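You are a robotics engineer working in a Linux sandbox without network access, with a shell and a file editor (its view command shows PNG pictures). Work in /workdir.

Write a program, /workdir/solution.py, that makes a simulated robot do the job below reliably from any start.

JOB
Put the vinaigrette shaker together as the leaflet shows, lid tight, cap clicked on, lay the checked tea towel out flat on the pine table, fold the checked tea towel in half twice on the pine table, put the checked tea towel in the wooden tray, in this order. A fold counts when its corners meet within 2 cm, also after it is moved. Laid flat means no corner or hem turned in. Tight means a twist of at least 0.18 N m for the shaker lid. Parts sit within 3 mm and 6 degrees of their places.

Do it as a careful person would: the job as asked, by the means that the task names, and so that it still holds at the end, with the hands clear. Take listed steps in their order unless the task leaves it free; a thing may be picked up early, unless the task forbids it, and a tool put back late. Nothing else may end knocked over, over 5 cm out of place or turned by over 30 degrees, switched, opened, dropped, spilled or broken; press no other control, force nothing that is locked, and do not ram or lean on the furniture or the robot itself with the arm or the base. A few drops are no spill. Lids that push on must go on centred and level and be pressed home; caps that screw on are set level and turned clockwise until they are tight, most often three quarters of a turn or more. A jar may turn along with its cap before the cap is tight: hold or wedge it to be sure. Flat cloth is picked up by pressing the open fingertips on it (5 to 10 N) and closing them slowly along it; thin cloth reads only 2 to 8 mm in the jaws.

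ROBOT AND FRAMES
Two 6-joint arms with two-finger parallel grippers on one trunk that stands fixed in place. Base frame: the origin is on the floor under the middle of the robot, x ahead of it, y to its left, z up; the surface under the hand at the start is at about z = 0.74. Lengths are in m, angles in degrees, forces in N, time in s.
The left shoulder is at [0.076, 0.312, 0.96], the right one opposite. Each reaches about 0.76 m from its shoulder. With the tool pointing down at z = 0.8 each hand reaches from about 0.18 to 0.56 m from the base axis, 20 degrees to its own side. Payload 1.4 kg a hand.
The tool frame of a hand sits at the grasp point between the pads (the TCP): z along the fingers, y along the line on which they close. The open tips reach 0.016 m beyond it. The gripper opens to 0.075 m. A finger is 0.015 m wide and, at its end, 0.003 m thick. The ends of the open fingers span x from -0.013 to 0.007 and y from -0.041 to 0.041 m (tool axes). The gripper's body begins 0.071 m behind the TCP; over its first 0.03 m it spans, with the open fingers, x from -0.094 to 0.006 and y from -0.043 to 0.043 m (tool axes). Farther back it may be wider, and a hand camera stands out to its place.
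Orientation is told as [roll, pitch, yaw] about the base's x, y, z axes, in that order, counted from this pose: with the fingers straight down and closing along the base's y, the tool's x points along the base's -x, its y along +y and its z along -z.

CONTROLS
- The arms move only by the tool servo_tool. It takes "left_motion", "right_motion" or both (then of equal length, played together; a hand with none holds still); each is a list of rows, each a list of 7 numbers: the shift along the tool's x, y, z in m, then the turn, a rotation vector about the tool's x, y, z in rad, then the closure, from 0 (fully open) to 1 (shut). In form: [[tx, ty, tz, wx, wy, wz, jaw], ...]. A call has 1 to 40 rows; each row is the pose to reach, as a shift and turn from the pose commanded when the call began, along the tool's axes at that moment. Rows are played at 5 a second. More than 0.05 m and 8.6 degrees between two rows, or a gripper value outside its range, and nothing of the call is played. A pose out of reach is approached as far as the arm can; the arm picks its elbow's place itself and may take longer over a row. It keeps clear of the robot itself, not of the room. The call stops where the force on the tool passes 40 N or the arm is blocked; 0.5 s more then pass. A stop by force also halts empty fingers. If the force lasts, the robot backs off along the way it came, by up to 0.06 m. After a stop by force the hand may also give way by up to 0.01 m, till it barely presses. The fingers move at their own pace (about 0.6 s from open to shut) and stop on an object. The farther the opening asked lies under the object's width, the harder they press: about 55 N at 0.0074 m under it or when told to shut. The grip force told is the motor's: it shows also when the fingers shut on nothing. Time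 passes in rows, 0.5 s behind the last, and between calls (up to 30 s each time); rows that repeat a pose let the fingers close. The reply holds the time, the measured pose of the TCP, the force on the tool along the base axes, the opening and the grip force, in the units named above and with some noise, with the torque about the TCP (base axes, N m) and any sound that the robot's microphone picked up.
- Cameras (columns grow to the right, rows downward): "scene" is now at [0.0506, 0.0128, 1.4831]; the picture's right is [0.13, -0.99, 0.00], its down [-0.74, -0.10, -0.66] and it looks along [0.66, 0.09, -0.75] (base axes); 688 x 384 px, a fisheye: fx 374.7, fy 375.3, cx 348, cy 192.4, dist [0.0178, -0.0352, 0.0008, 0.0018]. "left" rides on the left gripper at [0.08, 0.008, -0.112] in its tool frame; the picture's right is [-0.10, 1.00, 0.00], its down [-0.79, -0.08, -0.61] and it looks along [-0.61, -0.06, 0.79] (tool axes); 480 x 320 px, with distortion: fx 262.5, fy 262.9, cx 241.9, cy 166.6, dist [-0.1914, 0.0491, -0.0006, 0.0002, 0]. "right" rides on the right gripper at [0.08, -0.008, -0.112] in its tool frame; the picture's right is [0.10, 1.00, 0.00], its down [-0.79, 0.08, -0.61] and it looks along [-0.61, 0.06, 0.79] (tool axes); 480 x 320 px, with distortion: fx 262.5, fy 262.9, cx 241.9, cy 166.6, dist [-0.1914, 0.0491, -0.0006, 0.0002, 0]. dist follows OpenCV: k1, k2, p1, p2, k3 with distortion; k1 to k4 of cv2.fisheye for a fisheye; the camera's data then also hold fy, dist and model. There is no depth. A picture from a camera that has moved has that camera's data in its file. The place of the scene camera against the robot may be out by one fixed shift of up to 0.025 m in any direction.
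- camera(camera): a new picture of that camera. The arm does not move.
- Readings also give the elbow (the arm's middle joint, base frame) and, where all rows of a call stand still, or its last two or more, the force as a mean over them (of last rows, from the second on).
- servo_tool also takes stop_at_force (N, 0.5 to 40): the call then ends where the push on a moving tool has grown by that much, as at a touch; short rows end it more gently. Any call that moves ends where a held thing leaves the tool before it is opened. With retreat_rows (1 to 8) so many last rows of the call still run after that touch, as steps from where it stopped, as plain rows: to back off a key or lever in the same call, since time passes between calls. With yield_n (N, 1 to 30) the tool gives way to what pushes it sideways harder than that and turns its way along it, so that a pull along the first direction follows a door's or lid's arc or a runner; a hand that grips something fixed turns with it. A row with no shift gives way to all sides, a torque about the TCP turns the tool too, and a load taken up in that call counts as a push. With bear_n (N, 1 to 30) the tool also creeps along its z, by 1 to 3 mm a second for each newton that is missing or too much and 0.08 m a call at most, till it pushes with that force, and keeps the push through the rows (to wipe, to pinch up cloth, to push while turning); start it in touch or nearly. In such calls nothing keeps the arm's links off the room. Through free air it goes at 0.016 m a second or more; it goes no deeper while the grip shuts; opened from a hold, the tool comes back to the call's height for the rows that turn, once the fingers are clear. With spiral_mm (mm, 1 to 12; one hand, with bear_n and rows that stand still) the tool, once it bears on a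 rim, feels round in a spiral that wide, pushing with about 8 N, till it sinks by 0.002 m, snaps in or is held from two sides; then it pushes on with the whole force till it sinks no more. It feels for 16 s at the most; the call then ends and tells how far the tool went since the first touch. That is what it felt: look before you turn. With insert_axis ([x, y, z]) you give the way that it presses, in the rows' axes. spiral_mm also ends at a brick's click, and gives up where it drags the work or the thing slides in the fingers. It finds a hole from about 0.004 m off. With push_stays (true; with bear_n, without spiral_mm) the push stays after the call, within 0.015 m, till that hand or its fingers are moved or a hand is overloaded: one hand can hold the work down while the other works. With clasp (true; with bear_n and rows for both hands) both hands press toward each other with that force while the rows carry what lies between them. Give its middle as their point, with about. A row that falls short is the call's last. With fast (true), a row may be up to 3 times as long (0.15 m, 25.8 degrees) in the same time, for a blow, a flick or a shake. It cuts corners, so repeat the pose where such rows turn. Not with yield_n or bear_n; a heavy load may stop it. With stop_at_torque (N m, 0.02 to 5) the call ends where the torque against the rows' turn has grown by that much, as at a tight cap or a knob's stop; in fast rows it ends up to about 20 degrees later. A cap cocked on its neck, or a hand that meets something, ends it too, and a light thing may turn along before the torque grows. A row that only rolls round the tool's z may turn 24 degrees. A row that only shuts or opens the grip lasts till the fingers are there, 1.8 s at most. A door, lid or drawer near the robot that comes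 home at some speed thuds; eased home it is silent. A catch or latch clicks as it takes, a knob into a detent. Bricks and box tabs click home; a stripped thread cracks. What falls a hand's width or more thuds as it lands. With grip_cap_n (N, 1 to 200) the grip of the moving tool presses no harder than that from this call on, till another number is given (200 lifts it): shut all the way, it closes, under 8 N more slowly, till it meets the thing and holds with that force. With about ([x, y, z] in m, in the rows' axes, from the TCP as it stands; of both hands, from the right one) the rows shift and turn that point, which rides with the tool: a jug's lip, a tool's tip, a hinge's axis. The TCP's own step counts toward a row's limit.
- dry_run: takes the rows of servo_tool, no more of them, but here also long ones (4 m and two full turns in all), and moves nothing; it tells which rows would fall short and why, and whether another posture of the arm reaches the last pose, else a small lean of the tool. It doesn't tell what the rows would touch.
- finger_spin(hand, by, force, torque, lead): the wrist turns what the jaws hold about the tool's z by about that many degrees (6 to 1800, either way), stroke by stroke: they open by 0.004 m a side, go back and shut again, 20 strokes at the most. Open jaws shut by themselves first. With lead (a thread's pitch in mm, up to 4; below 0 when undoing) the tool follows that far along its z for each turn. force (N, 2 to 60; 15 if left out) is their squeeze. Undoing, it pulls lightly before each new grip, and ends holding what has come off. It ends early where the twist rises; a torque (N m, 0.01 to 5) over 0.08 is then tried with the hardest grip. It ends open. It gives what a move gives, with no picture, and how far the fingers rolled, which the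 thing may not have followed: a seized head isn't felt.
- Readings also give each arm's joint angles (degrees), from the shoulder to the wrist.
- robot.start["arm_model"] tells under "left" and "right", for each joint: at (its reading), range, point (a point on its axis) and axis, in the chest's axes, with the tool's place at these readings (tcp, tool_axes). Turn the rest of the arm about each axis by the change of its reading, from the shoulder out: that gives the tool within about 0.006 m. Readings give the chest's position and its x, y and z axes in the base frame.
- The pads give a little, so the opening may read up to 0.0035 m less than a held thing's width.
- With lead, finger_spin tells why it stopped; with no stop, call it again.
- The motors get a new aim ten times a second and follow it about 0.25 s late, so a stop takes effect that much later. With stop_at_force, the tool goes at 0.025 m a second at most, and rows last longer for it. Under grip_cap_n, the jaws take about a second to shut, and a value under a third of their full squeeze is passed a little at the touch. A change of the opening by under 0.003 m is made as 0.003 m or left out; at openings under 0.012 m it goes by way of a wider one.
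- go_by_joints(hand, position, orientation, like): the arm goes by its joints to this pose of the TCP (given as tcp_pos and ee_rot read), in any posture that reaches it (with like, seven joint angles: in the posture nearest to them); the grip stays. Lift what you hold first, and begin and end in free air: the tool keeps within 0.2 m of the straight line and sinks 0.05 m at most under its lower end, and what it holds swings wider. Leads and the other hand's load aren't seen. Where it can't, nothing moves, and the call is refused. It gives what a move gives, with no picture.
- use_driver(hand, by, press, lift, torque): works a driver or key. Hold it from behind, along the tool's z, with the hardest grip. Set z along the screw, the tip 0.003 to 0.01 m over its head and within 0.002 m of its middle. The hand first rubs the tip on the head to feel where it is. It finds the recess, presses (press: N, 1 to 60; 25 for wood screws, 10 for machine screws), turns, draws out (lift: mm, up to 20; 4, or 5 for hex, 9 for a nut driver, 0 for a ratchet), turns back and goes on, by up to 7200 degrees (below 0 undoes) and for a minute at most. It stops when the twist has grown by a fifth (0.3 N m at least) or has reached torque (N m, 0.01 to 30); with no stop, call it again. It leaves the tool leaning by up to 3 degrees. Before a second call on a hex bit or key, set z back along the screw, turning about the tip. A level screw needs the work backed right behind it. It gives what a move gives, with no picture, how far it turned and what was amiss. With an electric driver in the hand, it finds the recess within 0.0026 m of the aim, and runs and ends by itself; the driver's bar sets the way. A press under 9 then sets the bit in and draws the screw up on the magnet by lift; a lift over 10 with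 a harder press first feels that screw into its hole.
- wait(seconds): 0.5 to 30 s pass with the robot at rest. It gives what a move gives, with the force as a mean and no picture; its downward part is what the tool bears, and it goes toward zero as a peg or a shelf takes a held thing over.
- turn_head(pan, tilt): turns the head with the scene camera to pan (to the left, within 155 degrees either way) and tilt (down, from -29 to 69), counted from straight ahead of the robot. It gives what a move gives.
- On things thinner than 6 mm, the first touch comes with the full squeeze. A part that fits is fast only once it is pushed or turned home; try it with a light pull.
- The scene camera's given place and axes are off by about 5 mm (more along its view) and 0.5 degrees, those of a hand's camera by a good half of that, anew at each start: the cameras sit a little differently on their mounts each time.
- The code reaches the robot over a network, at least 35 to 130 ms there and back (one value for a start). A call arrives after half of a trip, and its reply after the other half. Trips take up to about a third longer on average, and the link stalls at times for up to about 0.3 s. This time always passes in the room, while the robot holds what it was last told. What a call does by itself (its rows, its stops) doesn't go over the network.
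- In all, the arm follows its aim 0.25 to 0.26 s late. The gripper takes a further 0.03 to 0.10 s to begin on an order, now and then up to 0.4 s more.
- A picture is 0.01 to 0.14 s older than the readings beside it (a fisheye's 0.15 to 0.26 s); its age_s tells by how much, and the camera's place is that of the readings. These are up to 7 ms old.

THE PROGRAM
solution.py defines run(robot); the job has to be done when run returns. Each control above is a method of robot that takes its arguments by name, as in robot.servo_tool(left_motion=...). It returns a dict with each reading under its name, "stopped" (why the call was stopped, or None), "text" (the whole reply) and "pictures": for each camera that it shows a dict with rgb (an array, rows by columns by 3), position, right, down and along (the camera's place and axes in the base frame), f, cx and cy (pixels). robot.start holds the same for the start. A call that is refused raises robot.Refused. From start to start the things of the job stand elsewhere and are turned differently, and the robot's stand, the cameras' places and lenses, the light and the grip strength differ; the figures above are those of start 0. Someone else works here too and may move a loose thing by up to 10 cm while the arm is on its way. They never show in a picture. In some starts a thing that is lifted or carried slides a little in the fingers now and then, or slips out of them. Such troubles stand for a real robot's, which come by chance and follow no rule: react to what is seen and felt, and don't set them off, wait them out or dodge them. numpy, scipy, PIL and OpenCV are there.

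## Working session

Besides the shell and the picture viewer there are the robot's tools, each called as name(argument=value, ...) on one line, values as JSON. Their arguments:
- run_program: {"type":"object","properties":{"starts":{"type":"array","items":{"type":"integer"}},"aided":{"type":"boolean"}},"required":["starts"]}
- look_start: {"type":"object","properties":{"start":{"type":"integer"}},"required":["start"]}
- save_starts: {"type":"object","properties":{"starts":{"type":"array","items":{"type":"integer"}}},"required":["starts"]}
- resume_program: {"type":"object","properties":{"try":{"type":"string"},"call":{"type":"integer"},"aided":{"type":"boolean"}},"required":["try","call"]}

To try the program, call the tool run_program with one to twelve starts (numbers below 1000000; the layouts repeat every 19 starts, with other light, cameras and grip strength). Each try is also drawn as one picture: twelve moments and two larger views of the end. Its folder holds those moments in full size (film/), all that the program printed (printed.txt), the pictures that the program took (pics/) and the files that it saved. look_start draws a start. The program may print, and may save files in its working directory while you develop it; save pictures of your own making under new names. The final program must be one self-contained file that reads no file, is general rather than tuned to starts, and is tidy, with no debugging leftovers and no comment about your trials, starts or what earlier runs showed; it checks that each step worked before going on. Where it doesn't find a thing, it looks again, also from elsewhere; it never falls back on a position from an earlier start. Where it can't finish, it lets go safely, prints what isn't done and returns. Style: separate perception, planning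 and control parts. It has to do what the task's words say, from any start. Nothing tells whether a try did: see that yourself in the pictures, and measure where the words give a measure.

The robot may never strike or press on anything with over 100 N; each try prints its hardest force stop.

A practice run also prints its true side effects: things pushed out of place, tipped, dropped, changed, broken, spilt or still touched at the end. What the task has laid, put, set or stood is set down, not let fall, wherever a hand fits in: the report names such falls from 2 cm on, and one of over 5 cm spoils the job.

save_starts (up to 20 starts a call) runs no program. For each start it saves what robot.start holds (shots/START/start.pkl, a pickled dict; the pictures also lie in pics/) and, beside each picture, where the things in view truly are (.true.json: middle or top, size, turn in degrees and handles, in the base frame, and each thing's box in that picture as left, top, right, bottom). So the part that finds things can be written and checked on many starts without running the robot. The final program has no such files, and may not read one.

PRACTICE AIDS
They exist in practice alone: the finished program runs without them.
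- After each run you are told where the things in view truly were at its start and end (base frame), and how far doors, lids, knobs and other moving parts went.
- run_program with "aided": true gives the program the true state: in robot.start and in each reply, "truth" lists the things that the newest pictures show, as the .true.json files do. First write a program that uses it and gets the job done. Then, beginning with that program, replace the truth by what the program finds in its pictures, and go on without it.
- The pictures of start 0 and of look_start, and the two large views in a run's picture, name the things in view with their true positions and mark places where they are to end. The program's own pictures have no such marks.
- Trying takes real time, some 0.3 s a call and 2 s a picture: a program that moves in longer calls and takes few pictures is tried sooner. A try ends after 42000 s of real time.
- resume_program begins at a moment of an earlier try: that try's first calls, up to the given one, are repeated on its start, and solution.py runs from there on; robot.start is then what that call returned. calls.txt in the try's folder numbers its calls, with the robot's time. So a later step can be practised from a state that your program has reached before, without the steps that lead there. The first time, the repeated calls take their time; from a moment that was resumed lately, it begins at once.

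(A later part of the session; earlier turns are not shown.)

```bash
cd /workdir/dev; for r in ../runs/140_* ../runs/139_*; do grep -h "balance" $r/trace.txt | awk '{printf "%s%s(%s) ", substr($3,1,1),$4,$5*10000}'; echo -n "| "; done; echo; cat src/23_layout.py | sed -n 1,82p; cat src/50_job.py; grep -n "def tool_axes" -A8 src/10_geometry.py; grep -n "def awkwardness" -A22 src/30_planning.py
```

```text
l5(23) r0(21) l2(21) r0(21) | l-5(22) r4(22) | l3(22) r0(19) | l-3(22) r-6(22) l-6(22) r0(22) | l1(22) r0(20) | l-1(21) r2(21) | l-1(22) r0(20) l3(22) r3(20) | l1(21) r5(21) | l-3(21) r0(21) | l1(21) r1(21) l1(21) r8(21) r0(21) | l-1(22) r-2(22) | l0(21) r0(21) l-2(21) r-1(21) | | | l-2(22) r1(20) | | | l-7(22) l3(24) r0(24) | | l0(22) r2(22) | l2(22) r-1(22) | | | | 


def largest_piece(mask, weight=None):
    labels, count = ndimage.label(mask)
    if not count:
        return mask
    return labels == 1 + np.argmax(ndimage.sum(mask if weight is None else weight, labels, range(1, count + 1)))


def convex_hull(mask):
    hull = np.zeros(mask.shape, np.uint8)
    if mask.any():
        cv2.fillConvexPoly(hull, cv2.convexHull(cv2.findNonZero(mask.astype(np.uint8))), 1)
    return hull > 0


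def towel_mask(view, grid, white_ground, board=None, z=TABLE + 0.002):
    """The cells that the towel covers.

    Over `white_ground` only its red tells it from the rest; over the cells of the `board`, its warmer white too.
    """
    colours, reach = Colours(view), round(0.016 / grid.cell)
    lit = view.from_above((colours.brightness > 0.2).astype(np.float32), grid, z) > 0.9
    cloth, red, blue, light = (view.from_above(cue, grid, z) for cue in (colours.cloth, colours.red, colours.blue, colours.brightness))
    checks = lit & (cloth > 0.55) & (red > 0.075)
    if checks.any():
        checks &= (cloth > 0.55 * np.median(cloth[checks])) & (light > 0.4 * np.median(light[checks]))
    body = grown(grown(checks, reach), -reach)
    body = largest_piece(grown(grown(body, -1), 1))
    if board is not None and (board & lit & ~grown(body, reach)).sum() > 50 and body.any():
        levels = np.median(blue[board & lit & ~grown(body, reach)]), np.percentile(blue[body], 90)
        white_ground = white_ground & ~(board & (blue < np.mean(levels)) & (levels[0] > levels[1] + 0.07))
    least = max(0.55, 0.6 * np.median(cloth[body])) if body.any() else 0.55
    mask = body | lit & (cloth > least) & (red > -0.06) & grown(body, 2 * reach) & ~white_ground
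    return ndimage.binary_fill_holes(largest_piece(grown(grown(mask, -2), 2) | body, body))


class Layout:
    """What stays put on the table, as maps on the WORKTOP grid."""

    def __init__(self, view, board, tray):
        colours, points = Colours(view), WORKTOP.points(TABLE)
        cloth = view.from_above(colours.cloth, WORKTOP)
        lit = view.from_above(colours.brightness, WORKTOP) > 0.35
        pine = grown(grown(lit & (cloth < 0.45), -3), 3)
        rows = pine[(points[:, 0, 0] > 0.2) & (points[:, 0, 0] < 0.6)].mean(0) > 0.15
        self.table = convex_hull(np.tile(rows, (len(points), 1)))
        on_board = board.distance(points) < 0.008
        towel = towel_mask(view, WORKTOP, on_board | (points[..., 0] > 0.6))
        paper = grown(grown(lit & (cloth > 0.7) & self.table & (points[..., 0] > 0.56) & ~grown(towel, 1), -9), 9)
        self.leaflet = convex_hull(largest_piece(paper)) if paper.sum() > 300 else points[..., 0] > 0.62
        self.leaflet = convex_hull(self.leaflet | np.roll(self.leaflet, 2, 0) & (points[..., 0] > 0.6))
        self.heap = towel_mask(view, WORKTOP, np.ones(WORKTOP.shape, bool))
        self.bare = self.table & ~self.leaflet & (tray.distance(points) > 0)
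        self.bare[[0, -1]] = self.bare[:, [0, -1]] = False
        self.arrange(board, tray)

    def arrange(self, board, tray):
        self.board, self.tray, points = board, tray, WORKTOP.points(TABLE)
        self.heights = np.maximum.reduce([
            BOARD_HEIGHT * (board.distance(points) < 0),
            TRAY_HEIGHT * (abs(tray.distance(points) + 0.003) < 0.008),
            np.minimum(3.2 * WORKTOP.cell * ndimage.distance_transform_edt(self.leaflet) + 0.03, 0.27) * self.leaflet])

    def follow_tray(self, view):
        """Takes note of the tray's new place if it has been moved."""
        tray = find_tray(view)
        trace("tray?", tray and (mm(tray.centre - self.tray.centre), round(tray.yaw - self.tray.yaw)))  #DBG
        if tray and (norm(tray.centre - self.tray.centre) > 0.03 or abs(tray.yaw - self.tray.yaw) > 8):
            self.arrange(self.board, tray)

    @staticmethod
    def at(points, image):
        """The values of a WORKTOP map under these points."""
        cells = np.moveaxis(WORKTOP.cells(points), -1, 0)
        return ndimage.map_coordinates(image.astype(np.float32), cells, order=0, mode="nearest")

    def towel(self, view, grid):
        points = grid.points(0)
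        edge = self.board.distance(points)
        white = (edge < 0.005) | (self.at(points, grown(self.leaflet, 1) | ~self.table) > 0)
        return towel_mask(view, grid, white, edge < -0.004)


# ======================================================================================
# The job
# ======================================================================================

SETBACKS = Trouble, ArithmeticError, AttributeError, LookupError, TypeError, ValueError


def report(trouble):
    print(f"Setback: {trouble}.")
    trace("TROUBLE", round(RIG[0].time), str(trouble)[:50], [f.name for f in traceback.extract_tb(trouble.__traceback__)[2:5]], level=0); isinstance(trouble, Trouble) or trace(traceback.format_exc())  #DBG


def park(rig, *arms):
    rig.follow({arm: [parking(arm)] for arm in arms or rig.arms}, pace=0.04, gap=WIDEST)


def withdraw(rig):
    """Opens the hands, takes them up and parks them, from wherever a trouble has left them."""
    for arm in sorted(rig.arms, key=lambda arm: -arm.pose.p[2]):
        for _ in range(3):
            with contextlib.suppress(Trouble):
                if norm(arm.pose.p - parking(arm).p) > 0.03 or arm.gap < WIDEST:
                    rig.grip([arm], WIDEST)
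                    rig.travel(arm, parking(arm))
                break


def calibrate(rig):
    """Calibrates arms and cameras. Returns the table's layout and the views of the board."""
    park(rig)
    rig.call("turn_head", pan=0, tilt=58)
    overview = rig.look()
    board, tray = find_board(overview), find_tray(overview)
    if board is None or tray is None:
        raise Trouble("the board or the tray is not to be seen")
    fit = Calibration(rig.arms, board, tray)
    fit.add(None, overview, fit.BOARD, fit.TRAY)
    tours = {rig.right: [(pose, fit.TRAY) for pose in tray_viewpoints(rig.right, tray)], rig.left: []}
    for arm, tour in tours.items():
        for pose, slab in tour + [(pose, fit.BOARD) for pose in board_viewpoints(arm, board)]:
            rig.follow({arm: [pose]}, hold=3)
            fit.add(arm, rig.look(arm), slab)
        park(rig, arm)
    fit.solve((40, 25, 12, 6), [fit.BOARD])
    fit.solve((16, 10, 6, 3, 3), [fit.BOARD, fit.TRAY])
    trace("calibrated", fit.x.round(1), [fit.support(arm) for arm in (None, *rig.arms)])  #DBG
    keep("fit", rig.arms, board, tray)  #DBG
    rig.scene_error = fit.scene_error(fit.x)
    for arm in rig.arms:
        arm.errors, arm.mount = fit.errors(arm, fit.x), fit.mount(arm, fit.x)
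    for shot in fit.shots:
        shot.view.pose = fit.camera(shot.arm, shot.view, fit.x)
    layout = Layout(overview, fit.slab(fit.BOARD, fit.x), fit.slab(fit.TRAY, fit.x))
    return layout, [shot.view for shot in fit.shots if fit.BOARD in shot.cues]
99:def tool_axes(yaw, lean=0.0, toward=None):
100-    """Fingers down, turned by yaw, then their tips leant toward a bearing (yaw if none)."""
101-    side = np.cross(heading(yaw if toward is None else toward), UP)
102-    return rotation(side * lean) @ rotation(UP * yaw) @ FINGERS_DOWN
103-
104-
105-@dataclass
106-class Pose:
107-    p: np.ndarray
177:def awkwardness(arm, pose, room, gap, rise=0.04, sink=0.0):
178-    """The cost of a pose that is come at from above, and aimed under by `sink` to press; infinite where it can't be used."""
179-    poses = (pose, pose.raised(rise))
180-    margin = min(arm.margin(each) for each in poses)
181-    clearance = min(room.clearance(each, gap) for each in poses) if margin > 3 else 0
182-    if clearance < 0.005:
183-        return math.inf
184-    q = arm.joints_for(pose)
185-    spare = body_gaps(arm.chain.balls(q) - UP * sink).min()
186-    if spare < -0.004:
187-        return math.inf
188-    return 3 * max(1 - margin / 15, 0) + 4 * max(1 - clearance / 0.02, 0) + 6 * max(1 - spare / (0.03 - 0.7 * sink), 0) + abs(q[5]) / 120
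189-
190-
191-def grasp_cost(arm, pose, room, kind):
192-    """The same for taking a part. As a last resort, the fingers may push the heaped towel aside."""
193-    cost = awkwardness(arm, pose, room, gap_for(kind))
194-    return cost if cost < math.inf else 12 + awkwardness(arm, pose, room.hard, gap_for(kind))
195-
196-
197-def best(options):
198-    """The choice of the cheapest (cost, choice), or None if none can be used."""
199-    cost, choice = min(options, key=lambda option: option[0], default=(math.inf, None))
```

```bash
cd /workdir/dev; cat > e9.py <<'E'
from ed import *
f='26_cloth.py'
cut(f,'    def step(self, near','    def tuck(','''    def step(self, near, yaw, sense, within=0.06):
        """The outermost corners of layers whose hems run from about a point at the bearing `yaw` and a quarter turn on in this sense."""
        tips = [self.tip_toward(heading(yaw - sense * way), near, within) for way in (114, 156)]
        if None in tips:
            raise Trouble("the towel is not where it was")
        return np.array([tip.tip for tip in tips])

    def own_corner(self, outermost, yaw, folding):
        """The corner of the top one of such layers, from its checks."""
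        weaves = [Weave(self.checks, seed, weave_yaw(self.checks, yaw), 0.009) for seed in self.checks]
        weave, flip = best((-len(weave.points), weave) for weave in weaves if len(weave.points) > 1), vec(1, folding.sense)
        if weave is None:
            raise Trouble("the towel's checks do not show")
        spot = np.min([flip * weave.spot(tip) for tip in outermost], axis=0) + 0.012
        return vec(weave.place(flip * (spot + wrap(folding.phase - spot, CHECK))), TABLE)

''')
sub(f,'''class Sheet:
''','''@dataclass
class Folding:
    """Which way the towel is folded. With the `sense` 1 its near right corner ends on top, with -1 the near left one.

    `phase` tells where that corner lies among the checks.
    """
    sense: int
    phase: np.ndarray

    def way(self, yaw, turn):
        """The direction at a turn from a bearing, counted in this sense."""
        return heading(yaw + self.sense * turn)

    def axes(self, yaw):
        """The directions, as columns, from that corner along its short hem, along its long one, and up."""
        return rotation(UP * yaw) * (1, self.sense, 1)


class Sheet:
''')
sub(f,'''        self.rim, self.phase = rim - self.middle, low % CHECK
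''','''        self.rim = rim - self.middle

    def folding(self):
        """The Folding for the open towel. The corners of one diagonal curl easily, and are not to end underneath.

        The stripes' margins tell which diagonal that is.
        """
        sense = 1 if wrap(self.middle[0] - self.size[0] / 2, CHECK) * wrap(self.middle[1], CHECK) > 0 else -1
        return Folding(sense, (self.middle * (1, sense) - self.size / 2) % CHECK)
''')
sub(f,'''def find_mouth(view, guess, yaw):
    """Where a ruck opens in a hem that runs at the bearing `yaw`, seen from outside the hem; None if it does not open."""
    along, across = heading(yaw), heading(yaw + 90)
''','''def find_mouth(view, guess, along, across):
    """Where a ruck opens in a hem, seen from outside; None if it does not open. `across` leads from the hem into the cloth."""
''')
sub(f,'keep("mouth", guess, yaw)','keep("mouth", guess, along, across)')

f='32_cloth_planning.py'
sub(f,'''def tips_at(''','''def hems_limit(layout, sense):
    """The y beyond which the tray or the board leaves a hand no room to reach under the halved towel's hems."""
    low, high = lane(layout)
    return low + 0.13 if sense > 0 else high - 0.045


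def plan_crease(layout, sense):
    """Where the middle of the first crease is to lie."""
    low, high = lane(layout)
    return vec(0.42, min(low + 0.39, high - 0.06, 0.06), TABLE) if sense > 0 else vec(0.4, min(max(low + 0.09, -0.15), high - 0.31), TABLE)


def tips_at(''')
cut(f,'def scooping(','def laying_half(','''def scooping(point, yaw, gap, sense=1):
    """The pose of a hand that reaches under a hem which runs at the bearing `yaw`, with its lower fingertip on a point.

    It comes from the right if the `sense` is 1. The fingers slant along the hem, which keeps the hand's camera off the robot.
    """
    axes = tool_axes(yaw, 45, yaw + 90 * sense) @ rotation(vec(0, 18, 0))
    return Pose(point - axes @ (TIPS - vec(0, sense * (gap / 2 + 0.002), 0)), axes)


''')
cut(f,'def third_corner(','def plan_landing(','''def third_corner(cloth, held, upper, fussy):
    """The corner of the upper half when the towel is doubled between two hands at {arm: point}.

    Returns the arm that a short hem joins to it, and the corner; None if it does not show. The less the stripes
    speak for a corner, the longer the run of checks has to be that leads to it.
    """
    options, span = [], norm(np.subtract(*held.values()))
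    for corner, (arm, other) in itertools.product(cloth.corners, itertools.permutations(held)):
        if min(span - 0.18, 0.38) < norm(corner.tip - held[other]) < 0.49 and 0.18 < norm(corner.tip - held[arm]) < 0.36:
            run, least = len(cloth.run_to(corner).points), {1: 4 * fussy, 0: 15, -1: 24}[arm.side * upper]
            trace("third", arm.name, round(corner.angle), corner.sound, run, least, near_truth(corner.tip, 0.03))  #DBG
            options.append((least - run if run >= least else math.inf, (arm, corner)))
    return best(options)


def fold_risk(corner, opening):
    """How likely a grip on a corner is to hold a fold, by the corner's angle and the fingers' opening. From 1 on, it mostly does."""
    return max(opening - 0.0023, 0) / 0.0003 + np.clip((abs(corner.angle - 90) - 15) / 20, 0, 1)


''')

f='60_towel.py'
sub(f,'''    """Pinches, carries and lets go of cloth. `phase` tells where the corner that ends on top lies among the checks."""''','''    """Pinches, carries and lets go of cloth."""''')
sub(f,'''parts, phase=None):
        self.rig, self.layout, self.phase = rig, layout, phase''','''parts, folding=None):
        self.rig, self.layout, self.folding = rig, layout, folding''')
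cut(f,'        right, corner = self.rig.right, sheet.corner(-1, -1).tip','        gaps = norm(','''        sense = self.folding.sense
        corner = sheet.corner(-1, -sense).tip
        arm = self.rig.left if corner[1] > -0.02 else self.rig.right
        self.rig.travel(arm, plan_look(arm, corner, sheet.yaw + 45 * sense, self.room), hold=3, gap=WIDEST)
        cloth = self.glance(arm, corner)
        self.rig.travel(arm, parking(arm), pace=0.04)
        step = cloth.step(corner, sheet.yaw, sense, 0.04)
        corners = np.array([*step, cloth.own_corner(step, sheet.yaw, self.folding), *hidden])
''')
sub(f,'keep("corners", corner, sheet.yaw, self.phase, hidden)  #DBG\n','keep("corners", corner, sheet.yaw, self.folding, hidden)  #DBG\n        print(f"The four corners lie within {1000 * gaps.max():.0f} mm of one another.")\n')
sub(f,'''        self.place = plan_spread(layout)
''','''        self.place, self.risks = plan_spread(layout), {}
''')
sub(f,'''            corners = {**corners, arm: replace(corner, tip=seen.tip, inward=seen.inward if seen.angle < 110 else corner.inward)}''',
'''            corners = {**corners, arm: replace(seen, inward=seen.inward if seen.angle < 110 else corner.inward, sound=corner.sound)}''')
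sub(f,'''            self.take_corners(missed, facing, misses + 1)
''','''            self.take_corners(missed, facing, misses + 1)
        self.risks.update({arm: fold_risk(corner, arm.opening) for arm, corner in corners.items()})
''')
sub(f,'''        If the two are opposite corners, one hand changes over to the third and the towel is laid out.''','''        If the two are opposite corners, one hand, by choice that with the worse grip, changes over to the third and the towel is laid out.''')
sub(f,'''        for side in (self.AWAY, self.BACK, self.AWAY):
''','''        trace("risks", *(round(self.risks[arm], 1) for arm in self.rig.arms))  #DBG
        for fussy, side in itertools.product((True, False), (self.AWAY, self.BACK)):
''')
sub(f,'''            if third := third_corner(cloth, held, upper):
''','''            third = third_corner(cloth, held, upper, fussy)
            if third and not (fussy and self.risks[third[0]] < max(self.risks.values()) - 0.8):
''')
sub(f,'(sheet.size > (0.345, 0.485)).all()','(sheet.size > (0.35, 0.485)).all()')

f='62_folds.py'
cut(f,'    WAY, PULL, GAP, SKEW','            pressing = {arm','''    PULL, GAP, SLANT = 2.5, 0.043, -6

    def take_middle(self, sheet, arm):
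        """Pinches the middle of a long hem, and again if that leaves one half of it longer."""
        aside = 0
        for leeway in (0.007, 0.008, 0.012):
            inwards, sags = self.press_ridges(sheet, {arm: Ridge(vec(-arm.side * sheet.size[0] / 2, aside), 90 - 90 * arm.side)}, self.GAP)
''')
sub(f,', fingertips(arm)) + 2 * middle',', fingertips(arm))')
cut(f,'''        """Lays both hanging halves out toward''','        ways = {arm: [self.grips','''        """Lays both hanging halves out sideways. The fingers point back at them, which makes up for the bend that the layers go through."""
        crease, along = plan_crease(self.layout, self.folding.sense), self.folding.way(self.SLANT, 90)
        stations = laying(drop, 0.09, 0.015)
        outward = {arm: -arm.side * heading(self.SLANT) for arm in self.rig.arms}
''')
sub(f,'''        arms = self.rig.arms
        self.rig.relax(*arms)''','''        arms, wipe = self.rig.arms, self.folding.way(self.SLANT, 90) * 0.05
        self.rig.relax(*arms)''')
sub(f,'+ heading(self.WAY) * 0.05)','+ wipe)')
cut(f,'class SecondFold(',None,'''class SecondFold(ClothHandler):
    """Halves the towel again: hangs it by its near end, lays the far end down and brings the held end over it.

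    A pinch from above would shift the two loose layers against each other, so the hand on their side, the `scooper`,
    takes them by their faces. The `pincher` takes the end of the first crease.
    """

    RUCK, BITE, FLAP, NEAREST = 0.115, 0.01, 0.02, 0.24
    GATHERS, SCOOP_GAP = (0.02, 0.016, 0.016), 0.034
    PINCH_GAP, PINCHED, PINCH_INSET = 0.04, 0.044, 0.014
    PULL, TILT, RISE, DRAG, SETTLING = 2, 0.013, 0.018, 0.007, vec(0.002, 0.001)

    def __init__(self, rig, layout, parts, folding):
        super().__init__(rig, layout, parts, folding)
        self.pincher, self.scooper = rig.arms[::folding.sense]
        self.spots, self.tilt = {}, self.TILT

    def raise_ruck(self, sheet, gather):
        """Gathers a ruck across the sheet, near its end and with room beside it. Returns the place of its mouth, if it opens."""
        arm, sense, (along, across, _) = self.scooper, self.folding.sense, self.folding.axes(sheet.yaw).T
        ahead, aside = self.RUCK - sheet.size[0] / 2, sense * sheet.size[1] / 2
        self.press_ridges(sheet, {arm: Ridge(vec(ahead, -aside), 90 * sense, 0.025, 13, 6),
                                  self.pincher: Ridge(vec(ahead, aside), -90 * sense, 0.016, 10)}, 0.074)
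        x, y, _ = sheet.corner(-1, -sense).tip
        shift = vec(np.clip(0.23 - x, 0.006, 0.03), sense * max(sense * (hems_limit(self.layout, sense) - y), 0), 0)
        self.work_jaws({each: each.target.shifted(shift) for each in self.rig.arms}, 0.074 - gather, rows=4 + round(norm(shift) / 0.008))
        guess = at_height(fingertips(arm) - across * 0.025, TABLE)
        self.rig.straight({arm: arm.pose.raised(0.008)}, pace=0.006, hold=0)
        self.rig.straight({arm: arm.target.shifted(UP * 0.028 - across * 0.02)}, pace=0.012, hold=3, gap=WIDEST)
        return find_mouth(self.rig.look(arm), guess, along, across)

    def flap(self, yaw):
        """How far the corner that the scooper has reached under stands out from its fingertips: along the hems and across."""
        tips = fingertips(self.scooper)
        cloth = self.glance(self.scooper, tips)
        corner = cloth.tip_toward(self.folding.way(yaw, 205), tips, 0.1)
        if corner is None:
            raise Trouble("the towel is not where it was")
        trace("flap", mm(cloth.raised(corner.tip, tips[2] - 0.004) - tips), near_truth(tips, 0.1))  #DBG
        return (tips - cloth.raised(corner.tip, tips[2] - 0.004)) @ self.folding.axes(yaw)[:, :2]

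    def reach_under(self, mouth, yaw):
        """Slides a fingertip over the table into the ruck, aslant so that it does not dig in. Returns how high the table read."""
        arm, (along, across, _) = self.scooper, self.folding.axes(yaw).T
        start = scooping(mouth + along * 0.006 - across * 0.012, yaw, self.SCOOP_GAP, self.folding.sense)
        self.rig.straight({arm: start.shifted(UP * 0.03 - across * 0.01)}, hold=0)
        sag = self.press_on({arm: start}, self.SCOOP_GAP, 4.5, 0.003)[arm]
        astray = (arm.pose.p - start.p) @ along
        trace("landed", mm(arm.pose.p - start.p), arm.force)  #DBG
        spy("mouth", arm)  #DBG
        way = self.folding.way(yaw, 118 + np.clip(astray / 0.0003, -12, 18))
        for step, push in ((0, 0.8 * way - 2 * UP), (0.027, 1.5 * (way - UP))):
            self.rig.straight({arm: arm.pose.shifted(way * step / (way @ across))}, pace=0.005, least=2, push={arm: push},
                              free=False, stop_at_force=15)
            trace("skim", mm(arm.pose.p - start.p), arm.force)  #DBG
        spy("in", arm)  #DBG
        return sag

    def run_to_corners(self, mouth, sag, yaw):
        """Runs the finger along under the hems to their corners, and shuts the hand."""
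        arm, sense, axes = self.scooper, self.folding.sense, self.folding.axes(yaw)
        places = mouth + UP * sag + np.array([(-0.016, 0.021, 0.002), (0.045 - self.RUCK, 0.023, 0.005)]) @ axes.T
        self.rig.straight({arm: scooping(places[0], yaw, self.SCOOP_GAP, sense)}, pace=0.005, hold=0, free=False)
        self.rig.straight({arm: scooping(places[1], yaw, 0.018, sense)}, pace=0.005, gap=0.018, hold=3)
        for _ in range(3):
            if (rest := min(self.flap(yaw)[0] - self.FLAP, arm.target.p[0] - self.NEAREST)) < 0.005:
                break
            self.rig.straight({arm: arm.target.shifted(axes @ (-1, 0.1, 0) * min(rest, 0.025))}, pace=0.005, hold=3)
        self.work_jaws({arm: arm.target.shifted(-sense * arm.target.R[:, 1] * 0.004)}, 0, rows=4)
        self.grips[arm] = Grip(station_of(arm), yaw, sag)

    def holds_both(self, yaw):
        """Lifts the corners a little, and tells whether no layer stays behind on the table."""
        arm, pose = self.scooper, self.scooper.target
        self.rig.straight({arm: pose.shifted(self.folding.axes(yaw) @ (0.015, 0.01, 0.04))}, pace=0.01, hold=3)
        behind = self.flap(yaw)[1]
        trace("both?", mm(behind), arm.opening, mm(np.sort(C()[:, 2] - TABLE)))  #DBG
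        self.rig.straight({arm: pose}, pace=0.01)
        return behind < 0.028

    def slip_out(self, yaw):
        arm = self.scooper
        self.grips.pop(arm, None)
        self.work_jaws({arm: arm.target.raised(0.003)}, 0.014, rows=3)
        self.rig.straight({arm: arm.target.shifted(self.folding.axes(yaw) @ (0, -0.04, 0.009))}, pace=0.006, hold=0)

    def pinch_crease(self, corner, yaw, deeper=0.0):
        """Takes the near end of the first crease; after a miss, farther in. Returns by how much."""
        arm, inside = self.pincher, self.folding.axes(yaw) @ (self.PINCHED - self.PINCH_GAP / 2 + deeper, -self.PINCH_INSET, 0)
        pose = plan_ridge(arm, corner + inside, yaw - 90 * self.folding.sense, self.room, self.PINCH_GAP, 10, 22)
        if pose is None:
            raise Trouble("the towel's edge is out of reach")
        self.rig.straight({arm: overhead(arm, pose, pose.p[2] + 0.065)}, hold=3, gap=WIDEST)
        seen = self.glance(arm, corner).corner_toward(self.folding.way(yaw, 135), corner, 0.06)
        if seen is None:
            raise Trouble("the towel is not where it was")
        sags = self.press_on({arm: pose.shifted(seen.tip - corner)}, self.PINCH_GAP, 10)
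        self.level([arm], self.PINCH_GAP)
        try:
            self.pinch({arm: yaw}, sags)
        except Dropped:
            if deeper > 0.01 or self.scooper.opening < self.EMPTY:
                raise
            del self.grips[arm]
            self.rig.straight({arm: arm.target.raised(0.025)}, pace=0.012, hold=0)
            return self.pinch_crease(seen.tip, yaw, deeper + 0.006)
        return deeper

    def sweep(self, corner, yaw, way, pace, hold=3):
        """Takes the held edge along a way of (distance from a corner, height, slope at which the cloth leaves it).

        While the cloth hangs, the pincher is higher by the `tilt`, which sets the slant of the crease.
        If the edge turns out too taut, that hand keeps closer from then on.
        """
        (along, across, _), leftward = self.folding.axes(yaw).T, heading(yaw + 90)
        ways = {arm: [] for arm in self.rig.arms}
        for (ahead, height, slope), arm in itertools.product(way, ways):
            inward = rotation(leftward * slope) @ along
            point = corner + along * ahead + UP * height + inward * self.spots[arm][0] + across * self.spots[arm][1]
            station = self.grips[arm].station(point + UP * self.tilt * slope / 90 * (arm is self.pincher), yaw)
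            hanging = Station(station.point, yaw - 90 * self.folding.sense, self.folding.way(yaw, 85) * 70)
            ways[arm].append(station.toward(hanging, slope / 90 * (arm is self.scooper)))
        self.carry(ways, pace, hold=hold, push={arm: leftward * arm.side * self.PULL for arm in ways})
        tension = (self.scooper.force - self.pincher.force) @ across / 2
        self.spots[self.pincher] -= vec(0, np.clip(0.005 * (tension - self.PULL - 1), 0, 0.015))
        trace("tension", round(tension, 1), mm(self.spots[self.pincher]), mm((fingertips(self.pincher) - fingertips(self.scooper)) @ across))  #DBG

    def lay_lower_half(self, rise):
        """Hangs the towel and lays its far end out. Returns the corner of its loose hems and the bearing of these."""
        sense = self.folding.sense
        place = vec(0.31, hems_limit(self.layout, sense) + (0.05 if sense > 0 else -0.025), TABLE)
        for _ in range(3):
            self.sweep(place, 0, [(-0.04, 0.385, 90)], 0.025, hold=5)
            spy("hanging"); trace("hangs", *uv(0))  #DBG
            self.sweep(place, 0, laying_half(rise), 0.016)
            cloth = self.survey()
            ends = [cloth.corner_toward(heading(sense * way)) for way in (135, -135)]
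            trace("lower", [(e.sound, round(e.angle), mm(e.tip - place), near_truth(e.tip)) for e in ends if e])  #DBG
            if all(end and end.sound for end in ends) and abs(norm(ends[0].tip - ends[1].tip) - USUAL_TOWEL[1] / 2) < 0.02:
                return ends[1].tip, bearing(ends[0].tip - ends[1].tip) - 90 * sense
        raise Untidy("the towel's far end does not lie down flat")

    def lay_upper_half(self, corner, yaw, rise):
        """Lays the held end on the other. Returns the two lower corners, and how far the held ones are from where they should be."""
        arm, axes, way = self.scooper, self.folding.axes(yaw), folding_over(rise, self.SETTLING[0] - self.DRAG)
        for leeway in (0.004, 0.008, math.inf):
            self.sweep(corner, yaw, way, 0.012)
            held = fingertips(arm) - axes @ vec(self.spots[arm], 0)
            lower = self.glance(arm, held).step(held, yaw, self.folding.sense)
            miss = ((held - lower.mean(0)) @ axes)[:2] - self.SETTLING
            trace("over", terse(mm((rise, self.tilt)), mm(miss), mm((lower[1] - lower[0]) @ axes)[:2], "drag", mm((lower.mean(0) - corner) @ axes)[:2]), fold_truth(yaw), level=0); keep("over", held, yaw)  #DBG
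            if abs(miss[0]) < leeway:
                break
            corner, way = corner - axes[:, 0] * np.clip(miss[0], -0.018, 0.018), way[-2:]
        return lower, miss

    def double_over(self, corner, yaw):
        """Folds the held towel, and again with the crease elsewhere if the corners miss. Returns the lower ones and their hems' bearing."""
        rise, self.tilt = self.RISE, self.TILT
        for leeway in (0.011, 0.013, 0.016, math.inf):
            self.sweep(corner, yaw, [(0, 0.06, 25), (0.04, 0.16, 90), (0.04, 0.27, 90)], 0.02, hold=0)
            corner, yaw = self.lay_lower_half(rise)
            lower, miss = self.lay_upper_half(corner, yaw, rise)
            if norm(self.folding.axes(yaw) @ vec(miss, 0) + lower.mean(0) - lower).max() < leeway:
                break
            rise, self.tilt = rise + np.clip(0.7 * miss[0], -0.012, 0.016), self.tilt + np.clip(0.6 * miss[1], -0.008, 0.008)
        return lower, yaw

    def leave_end(self, yaw):
        """The scooper slips out sideways, and the pincher opens toward the edge, so that its ridge unfolds."""
        self.rig.relax(*self.rig.arms)
        self.grips.clear()
        self.slip_out(yaw)
        self.work_jaws({self.pincher: self.pincher.target.shifted(-heading(yaw) * self.PINCH_GAP / 2)}, self.PINCH_GAP, rows=6)
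        self.release(*self.rig.arms, gap=self.PINCH_GAP)
        park(self.rig)

    def take_corners(self, sheet, mouth):
        """Scoops up the two near corners, by way of a ruck's mouth. Tells whether the hand has both."""
        self.run_to_corners(mouth, self.reach_under(mouth, sheet.yaw), sheet.yaw)
        self.rig.relax(self.pincher)
        self.rig.straight({self.pincher: self.pincher.target.raised(0.04)}, pace=0.012, hold=0)
        if self.scooper.opening > self.EMPTY:
            self.spots = {self.scooper: (self.flap(sheet.yaw)[0], self.BITE),
                          self.pincher: vec(self.PINCHED, 2 * sheet.half(1) - self.PINCH_INSET)}
            if self.holds_both(sheet.yaw):
                return True
        self.slip_out(sheet.yaw)
        return False

    def take_end(self, sheet):
        """Takes the near end with both hands. Returns the place of its loose corners and the bearing of their hems."""
        arm = self.pincher
        for gather in self.GATHERS:
            mouth, axes = self.raise_ruck(sheet, gather), self.folding.axes(sheet.yaw)
            if mouth is not None and self.take_corners(sheet, mouth):
                corner = at_height(fingertips(arm), TABLE) + axes @ vec(0.015 - self.RUCK, 0.016, 0)
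                self.spots[arm][0] += self.pinch_crease(corner, sheet.yaw)
                mark(f"held{ncall()}", self); keep("spots", list(self.spots.values()), sheet.yaw)  #DBG
                return at_height(fingertips(arm), TABLE) - axes @ vec(self.PINCH_GAP / 2, self.spots[arm][1], 0), sheet.yaw
            trace("TROUBLE not both", mouth is None, level=0)  #DBG
            self.rig.relax(arm)
            self.release(*self.rig.arms, gap=WIDEST)
            park(self.rig)
            sheet = self.checked(0, HALVED, "the first fold has come apart")
        raise Untidy("the towel's corners are not to be taken together")

    def fold(self, sheet):
        """Folds the halved sheet and returns the quartered one, with its axis running from the corners to the new crease."""
        lower, yaw = self.double_over(*self.take_end(sheet))
        self.leave_end(yaw)
        sheet = self.checked(yaw, QUARTERED, "the second fold is askew")
        self.check_corners(sheet, "the corners of the second fold do not meet", lower)
        return sheet
''')

f='64_stow.py'
sub(f,'(self.BITE + 0.02 - wall, 0.03)','(self.BITE + 0.026 - wall, 0.03)')
cut(f,'        trace("in tray"','            raise Untidy("the towel hangs','''        outline = np.array([sheet.cloth.raised(vec(point, TABLE), TABLE + TRAY_HEIGHT) for point in sheet.cloth.contour])
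        trace("in tray", mm(self.layout.tray.distance(outline).max()), level=0)  #DBG
        if self.layout.tray.distance(outline).max() > 0.008:
''')
f='70_run.py'
sub(f,'parts.values(), sheet.phase)','parts.values(), sheet.folding())')
sub(f,'trace("flat", round(rig.time), ','trace("flat", round(rig.time), first.folding.sense, LAYERS[0], ')
D='/workdir/dev/dbg.py'
sub(D,'job.phase,list(LAYERS)','job.folding,list(LAYERS)')
sub(D,"LAYERS[:]=far[0],far[1],near[1],near[0];","LAYERS[:]=(far[1],far[0],near[0],near[1]) if far[0]%2 else (far[0],far[1],near[1],near[0]);")
E
python3 e9.py && grep -n "def wrap" -A3 src/10_geometry.py; cat g11.py; cat k7.py | head -30; sed -n 1,75p src/20_view.py
```

```text
67:def wrap(angle, period=360):
68-    return (angle + period / 2) % period - period / 2
69-
70-
from g6 import *
rig,j=setup('136_start190','Stower538',Stower); s=j.measure(0); set_layers()
try: j.stow(s)
except Trouble as e: print(e)
s.yaw
t=j.layout.tray; x,y,_=t.at(0,0.33); sl=Slab(vec(x,y),t.yaw-90,QUARTERED); print(j.take_crease(sl)); j.draw_in(); j.leave_crease()
rig,j=setup('139_start226',[k for k in load_log('139_start226',False)['states'] if k.startswith('laid')][0],Spreader)
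parts={SHAKER:list(rig.extra[1].values())[0]}
_c=FakeRig.call
def call(s,name,**a): s.time+=40; return _c(s,name,**a)
FakeRig.call=call
try:
    for st in towel_stages(rig,j.layout,parts): print(st)
except GaveUp as e: print('gave up',e)
from env import *
ims=[]
for r,n in (('141_start231',560),('141_start234',672),('141_start243',724),('141_start247',590),('141_start239',650),('140_start238',664)):
    L=load_log(r); v=[v for v in L['views'] if v.call==n][0]; s=[k for k in L['states'] if k.startswith('turned')][0]
    lay=unplain(pickle.loads(L['states'][s][1]))[2][0]; cl=Cloth(v,lay); im=cv2.resize(v.rgb,None,fx=3,fy=3,interpolation=cv2.INTER_CUBIC)
    P=lambda p:((v.project(p)+0.5)*3).astype(np.int32)
    cv2.polylines(im,[P(np.insert(cl.contour,2,CLOTH_LEVEL,axis=1))],True,(0,0,255),1)
    t=lay.tray; cv2.polylines(im,[P(np.array([t.at(a*t.size[0]/2,b*t.size[1]/2) for a,b in((1,1),(1,-1),(-1,-1),(-1,1))]))],True,(0,255,0),1)
    m=P(t.at(0,0)[None])[0]; im=np.pad(im,((300,300),(300,300),(0,0))); ims.append(im[m[1]:m[1]+600,m[0]:m[0]+600]); print(r,t,v.truth['wooden tray']['centre'],v.truth['checked tea towel']['corners'],v.truth['checked tea towel']['top_z'])
show(ims,3,0.9)


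# ======================================================================================
# Perception
# ======================================================================================

def camera_pose(picture):
    """The camera's pose as the robot reports it."""
    u, _, v = np.linalg.svd(np.array([picture["right"], picture["down"], picture["along"]], float).T)
    return Pose(vec(picture["position"]), u @ v)


def corrected(pose, error):
    """A camera's pose after a shift (mm) and a turn about its own axes (degrees)."""
    return Pose(pose.p + error[:3] / 1000, pose.R @ rotation(error[3:]))


class View:
    """A picture with its camera. One from a hand also knows that hand's joints and pose."""

    def __init__(self, picture, pose, q=None, hand=None):
        self.rgb = np.asarray(picture["rgb"])
        self.pose, self.rated_pose, self.q, self.hand = pose, camera_pose(picture), q, hand
        self.focal = vec(picture["f"], picture["fy"])
        self.centre = vec(picture["cx"], picture["cy"])
        self.dist = vec(picture["dist"])
        self.fisheye = picture["model"] == "fisheye"
        trace_view(self)  #DBG

    def smooth(self, sigma=0.7):
        return cv2.GaussianBlur(self.rgb.astype(np.float32), (0, 0), sigma)

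    def project(self, points, pose=None):
        """The pixels of points; those far outside the field of view land off the picture."""
        x, y, z = np.moveaxis((pose or self.pose).to_local(np.asarray(points, float)), -1, 0)
        k, off_axis = self.dist, np.hypot(x, y)
        if self.fisheye:
            angle = np.arctan2(off_axis, z)
            a2 = angle * angle
            scale = angle * (1 + a2 * (k[0] + a2 * (k[1] + a2 * (k[2] + a2 * k[3])))) / np.maximum(off_axis, 1e-9)
            return np.stack([x * scale, y * scale], -1) * self.focal + self.centre
        depth = np.maximum(z, off_axis / 2 + 1e-6)
        x, y = x / depth, y / depth
        r2 = x * x + y * y
        scale = 1 + r2 * (k[0] + r2 * (k[1] + r2 * k[4]))
        return np.stack([x * scale + 2 * k[2] * x * y + k[3] * (r2 + 2 * x * x),
                         y * scale + 2 * k[3] * x * y + k[2] * (r2 + 2 * y * y)], -1) * self.focal + self.centre

    def rays(self, pixels):
        pixels = np.ascontiguousarray(pixels, float)
        matrix = np.array([[self.focal[0], 0, self.centre[0]], [0, self.focal[1], self.centre[1]], [0, 0, 1]])
        flat = pixels.reshape(-1, 1, 2)
        if self.fisheye:
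            plane = cv2.fisheye.undistortPoints(flat, matrix, self.dist)
        else:
            plane = cv2.undistortPointsIter(flat, matrix, self.dist, None, None, (3, 30, 1e-8))
        rays = unit(np.c_[plane.reshape(-1, 2), np.ones(len(flat))]) @ self.pose.R.T
        return rays.reshape(pixels.shape[:-1] + (3,))

    def on_level(self, pixels, z):
        rays = self.rays(pixels)
        return self.pose.p + rays * ((z - self.pose.p[2]) / np.minimum(rays[..., 2], -0.02))[..., None]

    def shows(self, pixels, border=2):
        height, width = self.rgb.shape[:2]
        return ((pixels >= border) & (pixels <= (width - 1 - border, height - 1 - border))).all(-1)

    def from_above(self, image, grid, z=TABLE):
        """An image of this view, resampled onto a level grid; zero where it shows nothing."""
        pixels = self.project(grid.points(z)).astype(np.float32)
        return cv2.remap(image, pixels[..., 0], pixels[..., 1], cv2.INTER_LINEAR)


@dataclass
class Grid:
```

```bash
cd /workdir/dev; cat > g13.py <<'E'
from fake import *
g=vars(sol_dev); S=[None]; g['print']=lambda *a:None
class Syn(Cloth):
    def __init__(s,view,layout,grid=CLOTH):
        sl=S[0]; s.grid,s.eye=grid,vec(sl.centre,3); s.mask=sl.distance(grid.points(0))<0; s.contour=contour_of(s.mask,grid)
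        c=np.array([sl.at(u,v)[:2] for u in np.arange(0.02-sl.size[0]/2,sl.size[0]/2,CHECK) for v in np.arange(0.024-sl.size[1]/2,sl.size[1]/2,CHECK)])
        k=grid.cells(c); s.checks=c[((k>2)&(k<np.array(grid.shape)-3)).all(1)]
        sh=np.ones(grid.shape,bool); sh[[0,-1]]=sh[:,[0,-1]]=False; s.shown=grown(sh,-round(0.006/grid.cell))
        s.corners=[replace(c,sound=s._sound(c)) for c in corners_of(s.contour) if s.shows(c.tip[None])[0]]
g['Cloth']=Syn; g['find_mouth']=lambda v,guess,*a:guess; Sheet.imbalance=lambda *a:0
def wrapm(cls,name,before=None,after=None):
    f=getattr(cls,name)
    def w(s,*a,**k):
        before and before(s,*a); r=f(s,*a,**k); after and after(s,*a); return r
    setattr(cls,name,w)
def st(tag):
    def f(s,*a): OUT.append(tag+' '+' '.join(f'{a.name[0]}({fingertips(a)[0]:.2f},{fingertips(a)[1]:.2f}) y{yaw_of(a.pose):.0f} l{lean_of(a.pose)[0]:.0f},{lean_of(a.pose)[1]:.0f} m{a.margin(a.pose):.0f}' for a in (s.rig.arms if tag[0]=='F' else s.rig.arms[::-s.folding.sense])))
    return f
def laid(s,*a):
    st('F1end')(s); S[0]=Slab((plan_crease(s.layout,s.folding.sense)-s.folding.way(s.SLANT,90)*0.115)[:2],s.SLANT,HALVED)
wrapm(FirstFold,'lay',after=laid)
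_spy=g['spy']; J=[None]
g['spy']=lambda n,*a: n in('hanging','mouth') and st(('F' if isinstance(J[0],FirstFold) else '')+n)(J[0])
wrapm(SecondFold,'press_ridges',after=st('ruck'))
def shifted(s,sheet,gather):
    sense=s.folding.sense; x,y,_=sheet.corner(-1,-sense).tip; S[0]=replace(S[0],centre=S[0].centre+(np.clip(0.23-x,0.006,0.03),sense*max(sense*(hems_limit(s.layout,sense)-y),0)))
wrapm(SecondFold,'raise_ruck',after=shifted)
wrapm(SecondFold,'take_end',after=st('held'))
def sw(s,corner,yaw,way,*a):
    if way[0][1]>0.38: S[0]=Slab((corner+s.folding.axes(0)@vec(vec(QUARTERED)/2,0))[:2],0,QUARTERED)
wrapm(SecondFold,'sweep',before=sw); wrapm(SecondFold,'leave_end',before=st('over'))
lays=pickle.load(open('/tmp/lays.pkl','rb'))
for a in sys.argv[1:]:
    k,sense=map(int,a.split(':')); OUT=[]; print('==',a); LOG['lines'].clear()
    rig=FakeRig(*lays[k]); rig.view=None; layout,parts=rig.extra[:2]; sol_dev.PARTS[0]=parts; S[0]=replace(plan_spread(layout),size=OPEN)
    fo=Folding(sense,vec(0.02,0.024 if sense>0 else (0.024-0.253)%CHECK*1)*(-1,-1 if sense>0 else 1)%CHECK)
    try:
        J[0]=j=FirstFold(rig,layout,parts.values(),fo); rig.room=j.room; sh=j.fold(j.measure(0))
        J[0]=j=SecondFold(rig,layout,parts.values(),fo); j.fold(sh)
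    except Exception: print(traceback.format_exc()[-700:])
    print('\n'.join(OUT)); print([l for l in LOG['lines'] if 'corners' in l], 'gap',min(float(l.split()[2]) for l in LOG['lines'] if ' carry ' in l),rig.rows)
E
sed -i 's/s.L=load_log(run); st=/s.L=load_log(run,"g13" not in sys.argv[0]); st=/' fake.py
timeout 280 python3 g13.py 0:1 0:-1 > /tmp/o1 2>&1 & timeout 280 python3 g13.py 16:-1 2:-1 > /tmp/o2 2>&1; wait; cat /tmp/o1 /tmp/o2
```

```text
== 0:1
  guard 0.109 5 6 0.003 [array([ 0.261, -0.159,  0.756])]
  guard 0.109 0 4 0.003 [array([ 0.261, -0.162,  0.753])]
  guard 0.104 0 6 0.003 [array([ 0.261, -0.162,  0.753])]
  guard 0.116 2 3 0.003 [array([ 0.261, -0.162,  0.756])]
  guard 0.119 0 8 -0.002 [array([ 0.256, -0.202,  0.766])]
  guard 0.154 0 5 -0.002 [array([0.366, 0.033, 0.803]), array([ 0.256, -0.202,  0.766])]
  guard 0.154 0 6 0.0 [array([0.366, 0.034, 0.853]), array([ 0.254, -0.202,  0.816])]
cent call last):
  File "/workdir/dev/g13.py", line 39, in <module>
    J[0]=j=SecondFold(rig,layout,parts.values(),fo); j.fold(sh)
                                                     ~~~~~~^^^^
  File "/tmp/sol_dev.py", line 3730, in fold
    lower, yaw = self.double_over(*self.take_end(sheet))
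                                   ~~~~~~~~~~~~~^^^^^^^
  File "/workdir/dev/g13.py", line 14, in w
    before and before(s,*a); r=f(s,*a,**k); after and after(s,*a); return r
                               ~^^^^^^^^^^
  File "/tmp/sol_dev.py", line 3726, in take_end
    raise Untidy("the towel's corners are not to be taken together")
sol_dev.Untidy: the towel's corners are not to be taken together

Fhanging l(0.22,-0.26) y-6 l-26,-57 m36 r(0.55,-0.29) y-6 l29,-20 m19
F1end l(0.25,0.06) y-6 l-18,-25 m56 r(0.59,0.02) y-6 l37,-0 m10
ruck r(0.33,-0.17) y84 l1,12 m47 l(0.35,0.04) y-96 l-1,-9 m59
mouth r(0.35,-0.19) y2 l-15,45 m39 l(0.37,0.04) y-96 l-1,-9 m57
ruck r(0.35,-0.17) y84 l1,12 m51 l(0.37,0.04) y-96 l-1,-9 m57
mouth r(0.36,-0.19) y2 l-15,45 m37 l(0.37,0.04) y-96 l-1,-9 m56
ruck r(0.35,-0.17) y84 l1,12 m52 l(0.37,0.04) y-96 l-1,-9 m56
mouth r(0.36,-0.19) y2 l-15,45 m36 l(0.38,0.04) y-96 l-1,-9 m56
[] gap 0.036 987
== 0:-1
cent call last):
  File "/workdir/dev/g13.py", line 39, in <module>
    J[0]=j=SecondFold(rig,layout,parts.values(),fo); j.fold(sh)
                                                     ~~~~~~^^^^
  File "/tmp/sol_dev.py", line 3730, in fold
    lower, yaw = self.double_over(*self.take_end(sheet))
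                                   ~~~~~~~~~~~~~^^^^^^^
  File "/workdir/dev/g13.py", line 14, in w
    before and before(s,*a); r=f(s,*a,**k); after and after(s,*a); return r
                               ~^^^^^^^^^^
  File "/tmp/sol_dev.py", line 3726, in take_end
    raise Untidy("the towel's corners are not to be taken together")
sol_dev.Untidy: the towel's corners are not to be taken together

Fhanging l(0.27,0.18) y-6 l15,8 m10 r(0.60,0.15) y-6 l47,46 m10
F1end l(0.23,-0.13) y-6 l-10,4 m10 r(0.57,-0.17) y-6 l26,36 m52
ruck l(0.36,0.07) y-96 l-1,-12 m63 r(0.34,-0.14) y84 l1,9 m54
mouth l(0.37,0.09) y-14 l-24,-41 m35 r(0.34,-0.14) y84 l1,9 m55
ruck l(0.36,0.07) y-96 l-1,-12 m63 r(0.34,-0.14) y84 l1,9 m55
mouth l(0.38,0.09) y-14 l-24,-41 m34 r(0.35,-0.14) y84 l1,9 m57
ruck l(0.37,0.07) y-96 l-1,-12 m62 r(0.35,-0.14) y84 l1,9 m57
mouth l(0.38,0.09) y-14 l-24,-41 m32 r(0.35,-0.14) y84 l1,9 m58
[] gap 0.036 994
== 16:-1
  close right [ 0.571 -0.128  0.885] 0.004
  close right [ 0.559 -0.229  0.763] 0.001
  close right [ 0.559 -0.229  0.763] 0.001
  close right [ 0.559 -0.235  0.763] 0.002
cent call last):
  File "/workdir/dev/g13.py", line 39, in <module>
    J[0]=j=SecondFold(rig,layout,parts.values(),fo); j.fold(sh)
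                                                     ~~~~~~^^^^
  File "/tmp/sol_dev.py", line 3730, in fold
    lower, yaw = self.double_over(*self.take_end(sheet))
                                   ~~~~~~~~~~~~~^^^^^^^
  File "/workdir/dev/g13.py", line 14, in w
    before and before(s,*a); r=f(s,*a,**k); after and after(s,*a); return r
                               ~^^^^^^^^^^
  File "/tmp/sol_dev.py", line 3726, in take_end
    raise Untidy("the towel's corners are not to be taken together")
sol_dev.Untidy: the towel's corners are not to be taken together

Fhanging l(0.27,0.13) y179 l36,15 m10 r(0.60,0.09) y-6 l44,42 m10
F1end l(0.23,-0.19) y-175 l-26,-13 m7 r(0.57,-0.22) y-6 l26,36 m47
ruck l(0.36,0.02) y-96 l-1,-12 m53 r(0.34,-0.19) y84 l1,9 m50
mouth l(0.37,0.04) y-14 l-24,-41 m32 r(0.34,-0.19) y84 l1,9 m51
ruck l(0.36,0.02) y-96 l-1,-12 m52 r(0.34,-0.19) y84 l1,9 m51
mouth l(0.38,0.04) y-14 l-24,-41 m30 r(0.35,-0.19) y84 l1,9 m53
ruck l(0.37,0.02) y-96 l-1,-12 m52 r(0.35,-0.19) y84 l1,9 m53
mouth l(0.38,0.04) y-14 l-24,-41 m29 r(0.35,-0.19) y84 l1,9 m54
[] gap 0.036 1011
== 2:-1
  guard 0.021 26 28 0.048 [array([ 0.53 , -0.004,  0.822])]
cent call last):
  File "/workdir/dev/g13.py", line 39, in <module>
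    J[0]=j=SecondFold(rig,layout,parts.values(),fo); j.fold(sh)
                                                     ~~~~~~^^^^
  File "/tmp/sol_dev.py", line 3730, in fold
    lower, yaw = self.double_over(*self.take_end(sheet))
                                   ~~~~~~~~~~~~~^^^^^^^
  File "/workdir/dev/g13.py", line 14, in w
    before and before(s,*a); r=f(s,*a,**k); after and after(s,*a); return r
                               ~^^^^^^^^^^
  File "/tmp/sol_dev.py", line 3726, in take_end
    raise Untidy("the towel's corners are not to be taken together")
sol_dev.Untidy: the towel's corners are not to be taken together

Fhanging l(0.27,0.19) y-6 l18,9 m10 r(0.60,0.16) y-6 l50,41 m10
F1end l(0.23,-0.12) y-6 l-8,5 m10 r(0.57,-0.16) y-6 l28,35 m55
ruck l(0.36,0.08) y-96 l-1,-12 m61 r(0.34,-0.13) y84 l1,9 m52
mouth l(0.37,0.10) y-14 l-24,-41 m31 r(0.34,-0.13) y84 l1,9 m54
ruck l(0.36,0.08) y-96 l-1,-12 m60 r(0.34,-0.13) y84 l1,9 m54
mouth l(0.38,0.10) y-14 l-24,-41 m29 r(0.35,-0.13) y84 l1,9 m55
ruck l(0.37,0.08) y-96 l-1,-12 m59 r(0.35,-0.13) y84 l1,9 m55
mouth l(0.38,0.10) y-14 l-24,-41 m27 r(0.35,-0.13) y84 l1,9 m57
[] gap 0.036 978
```

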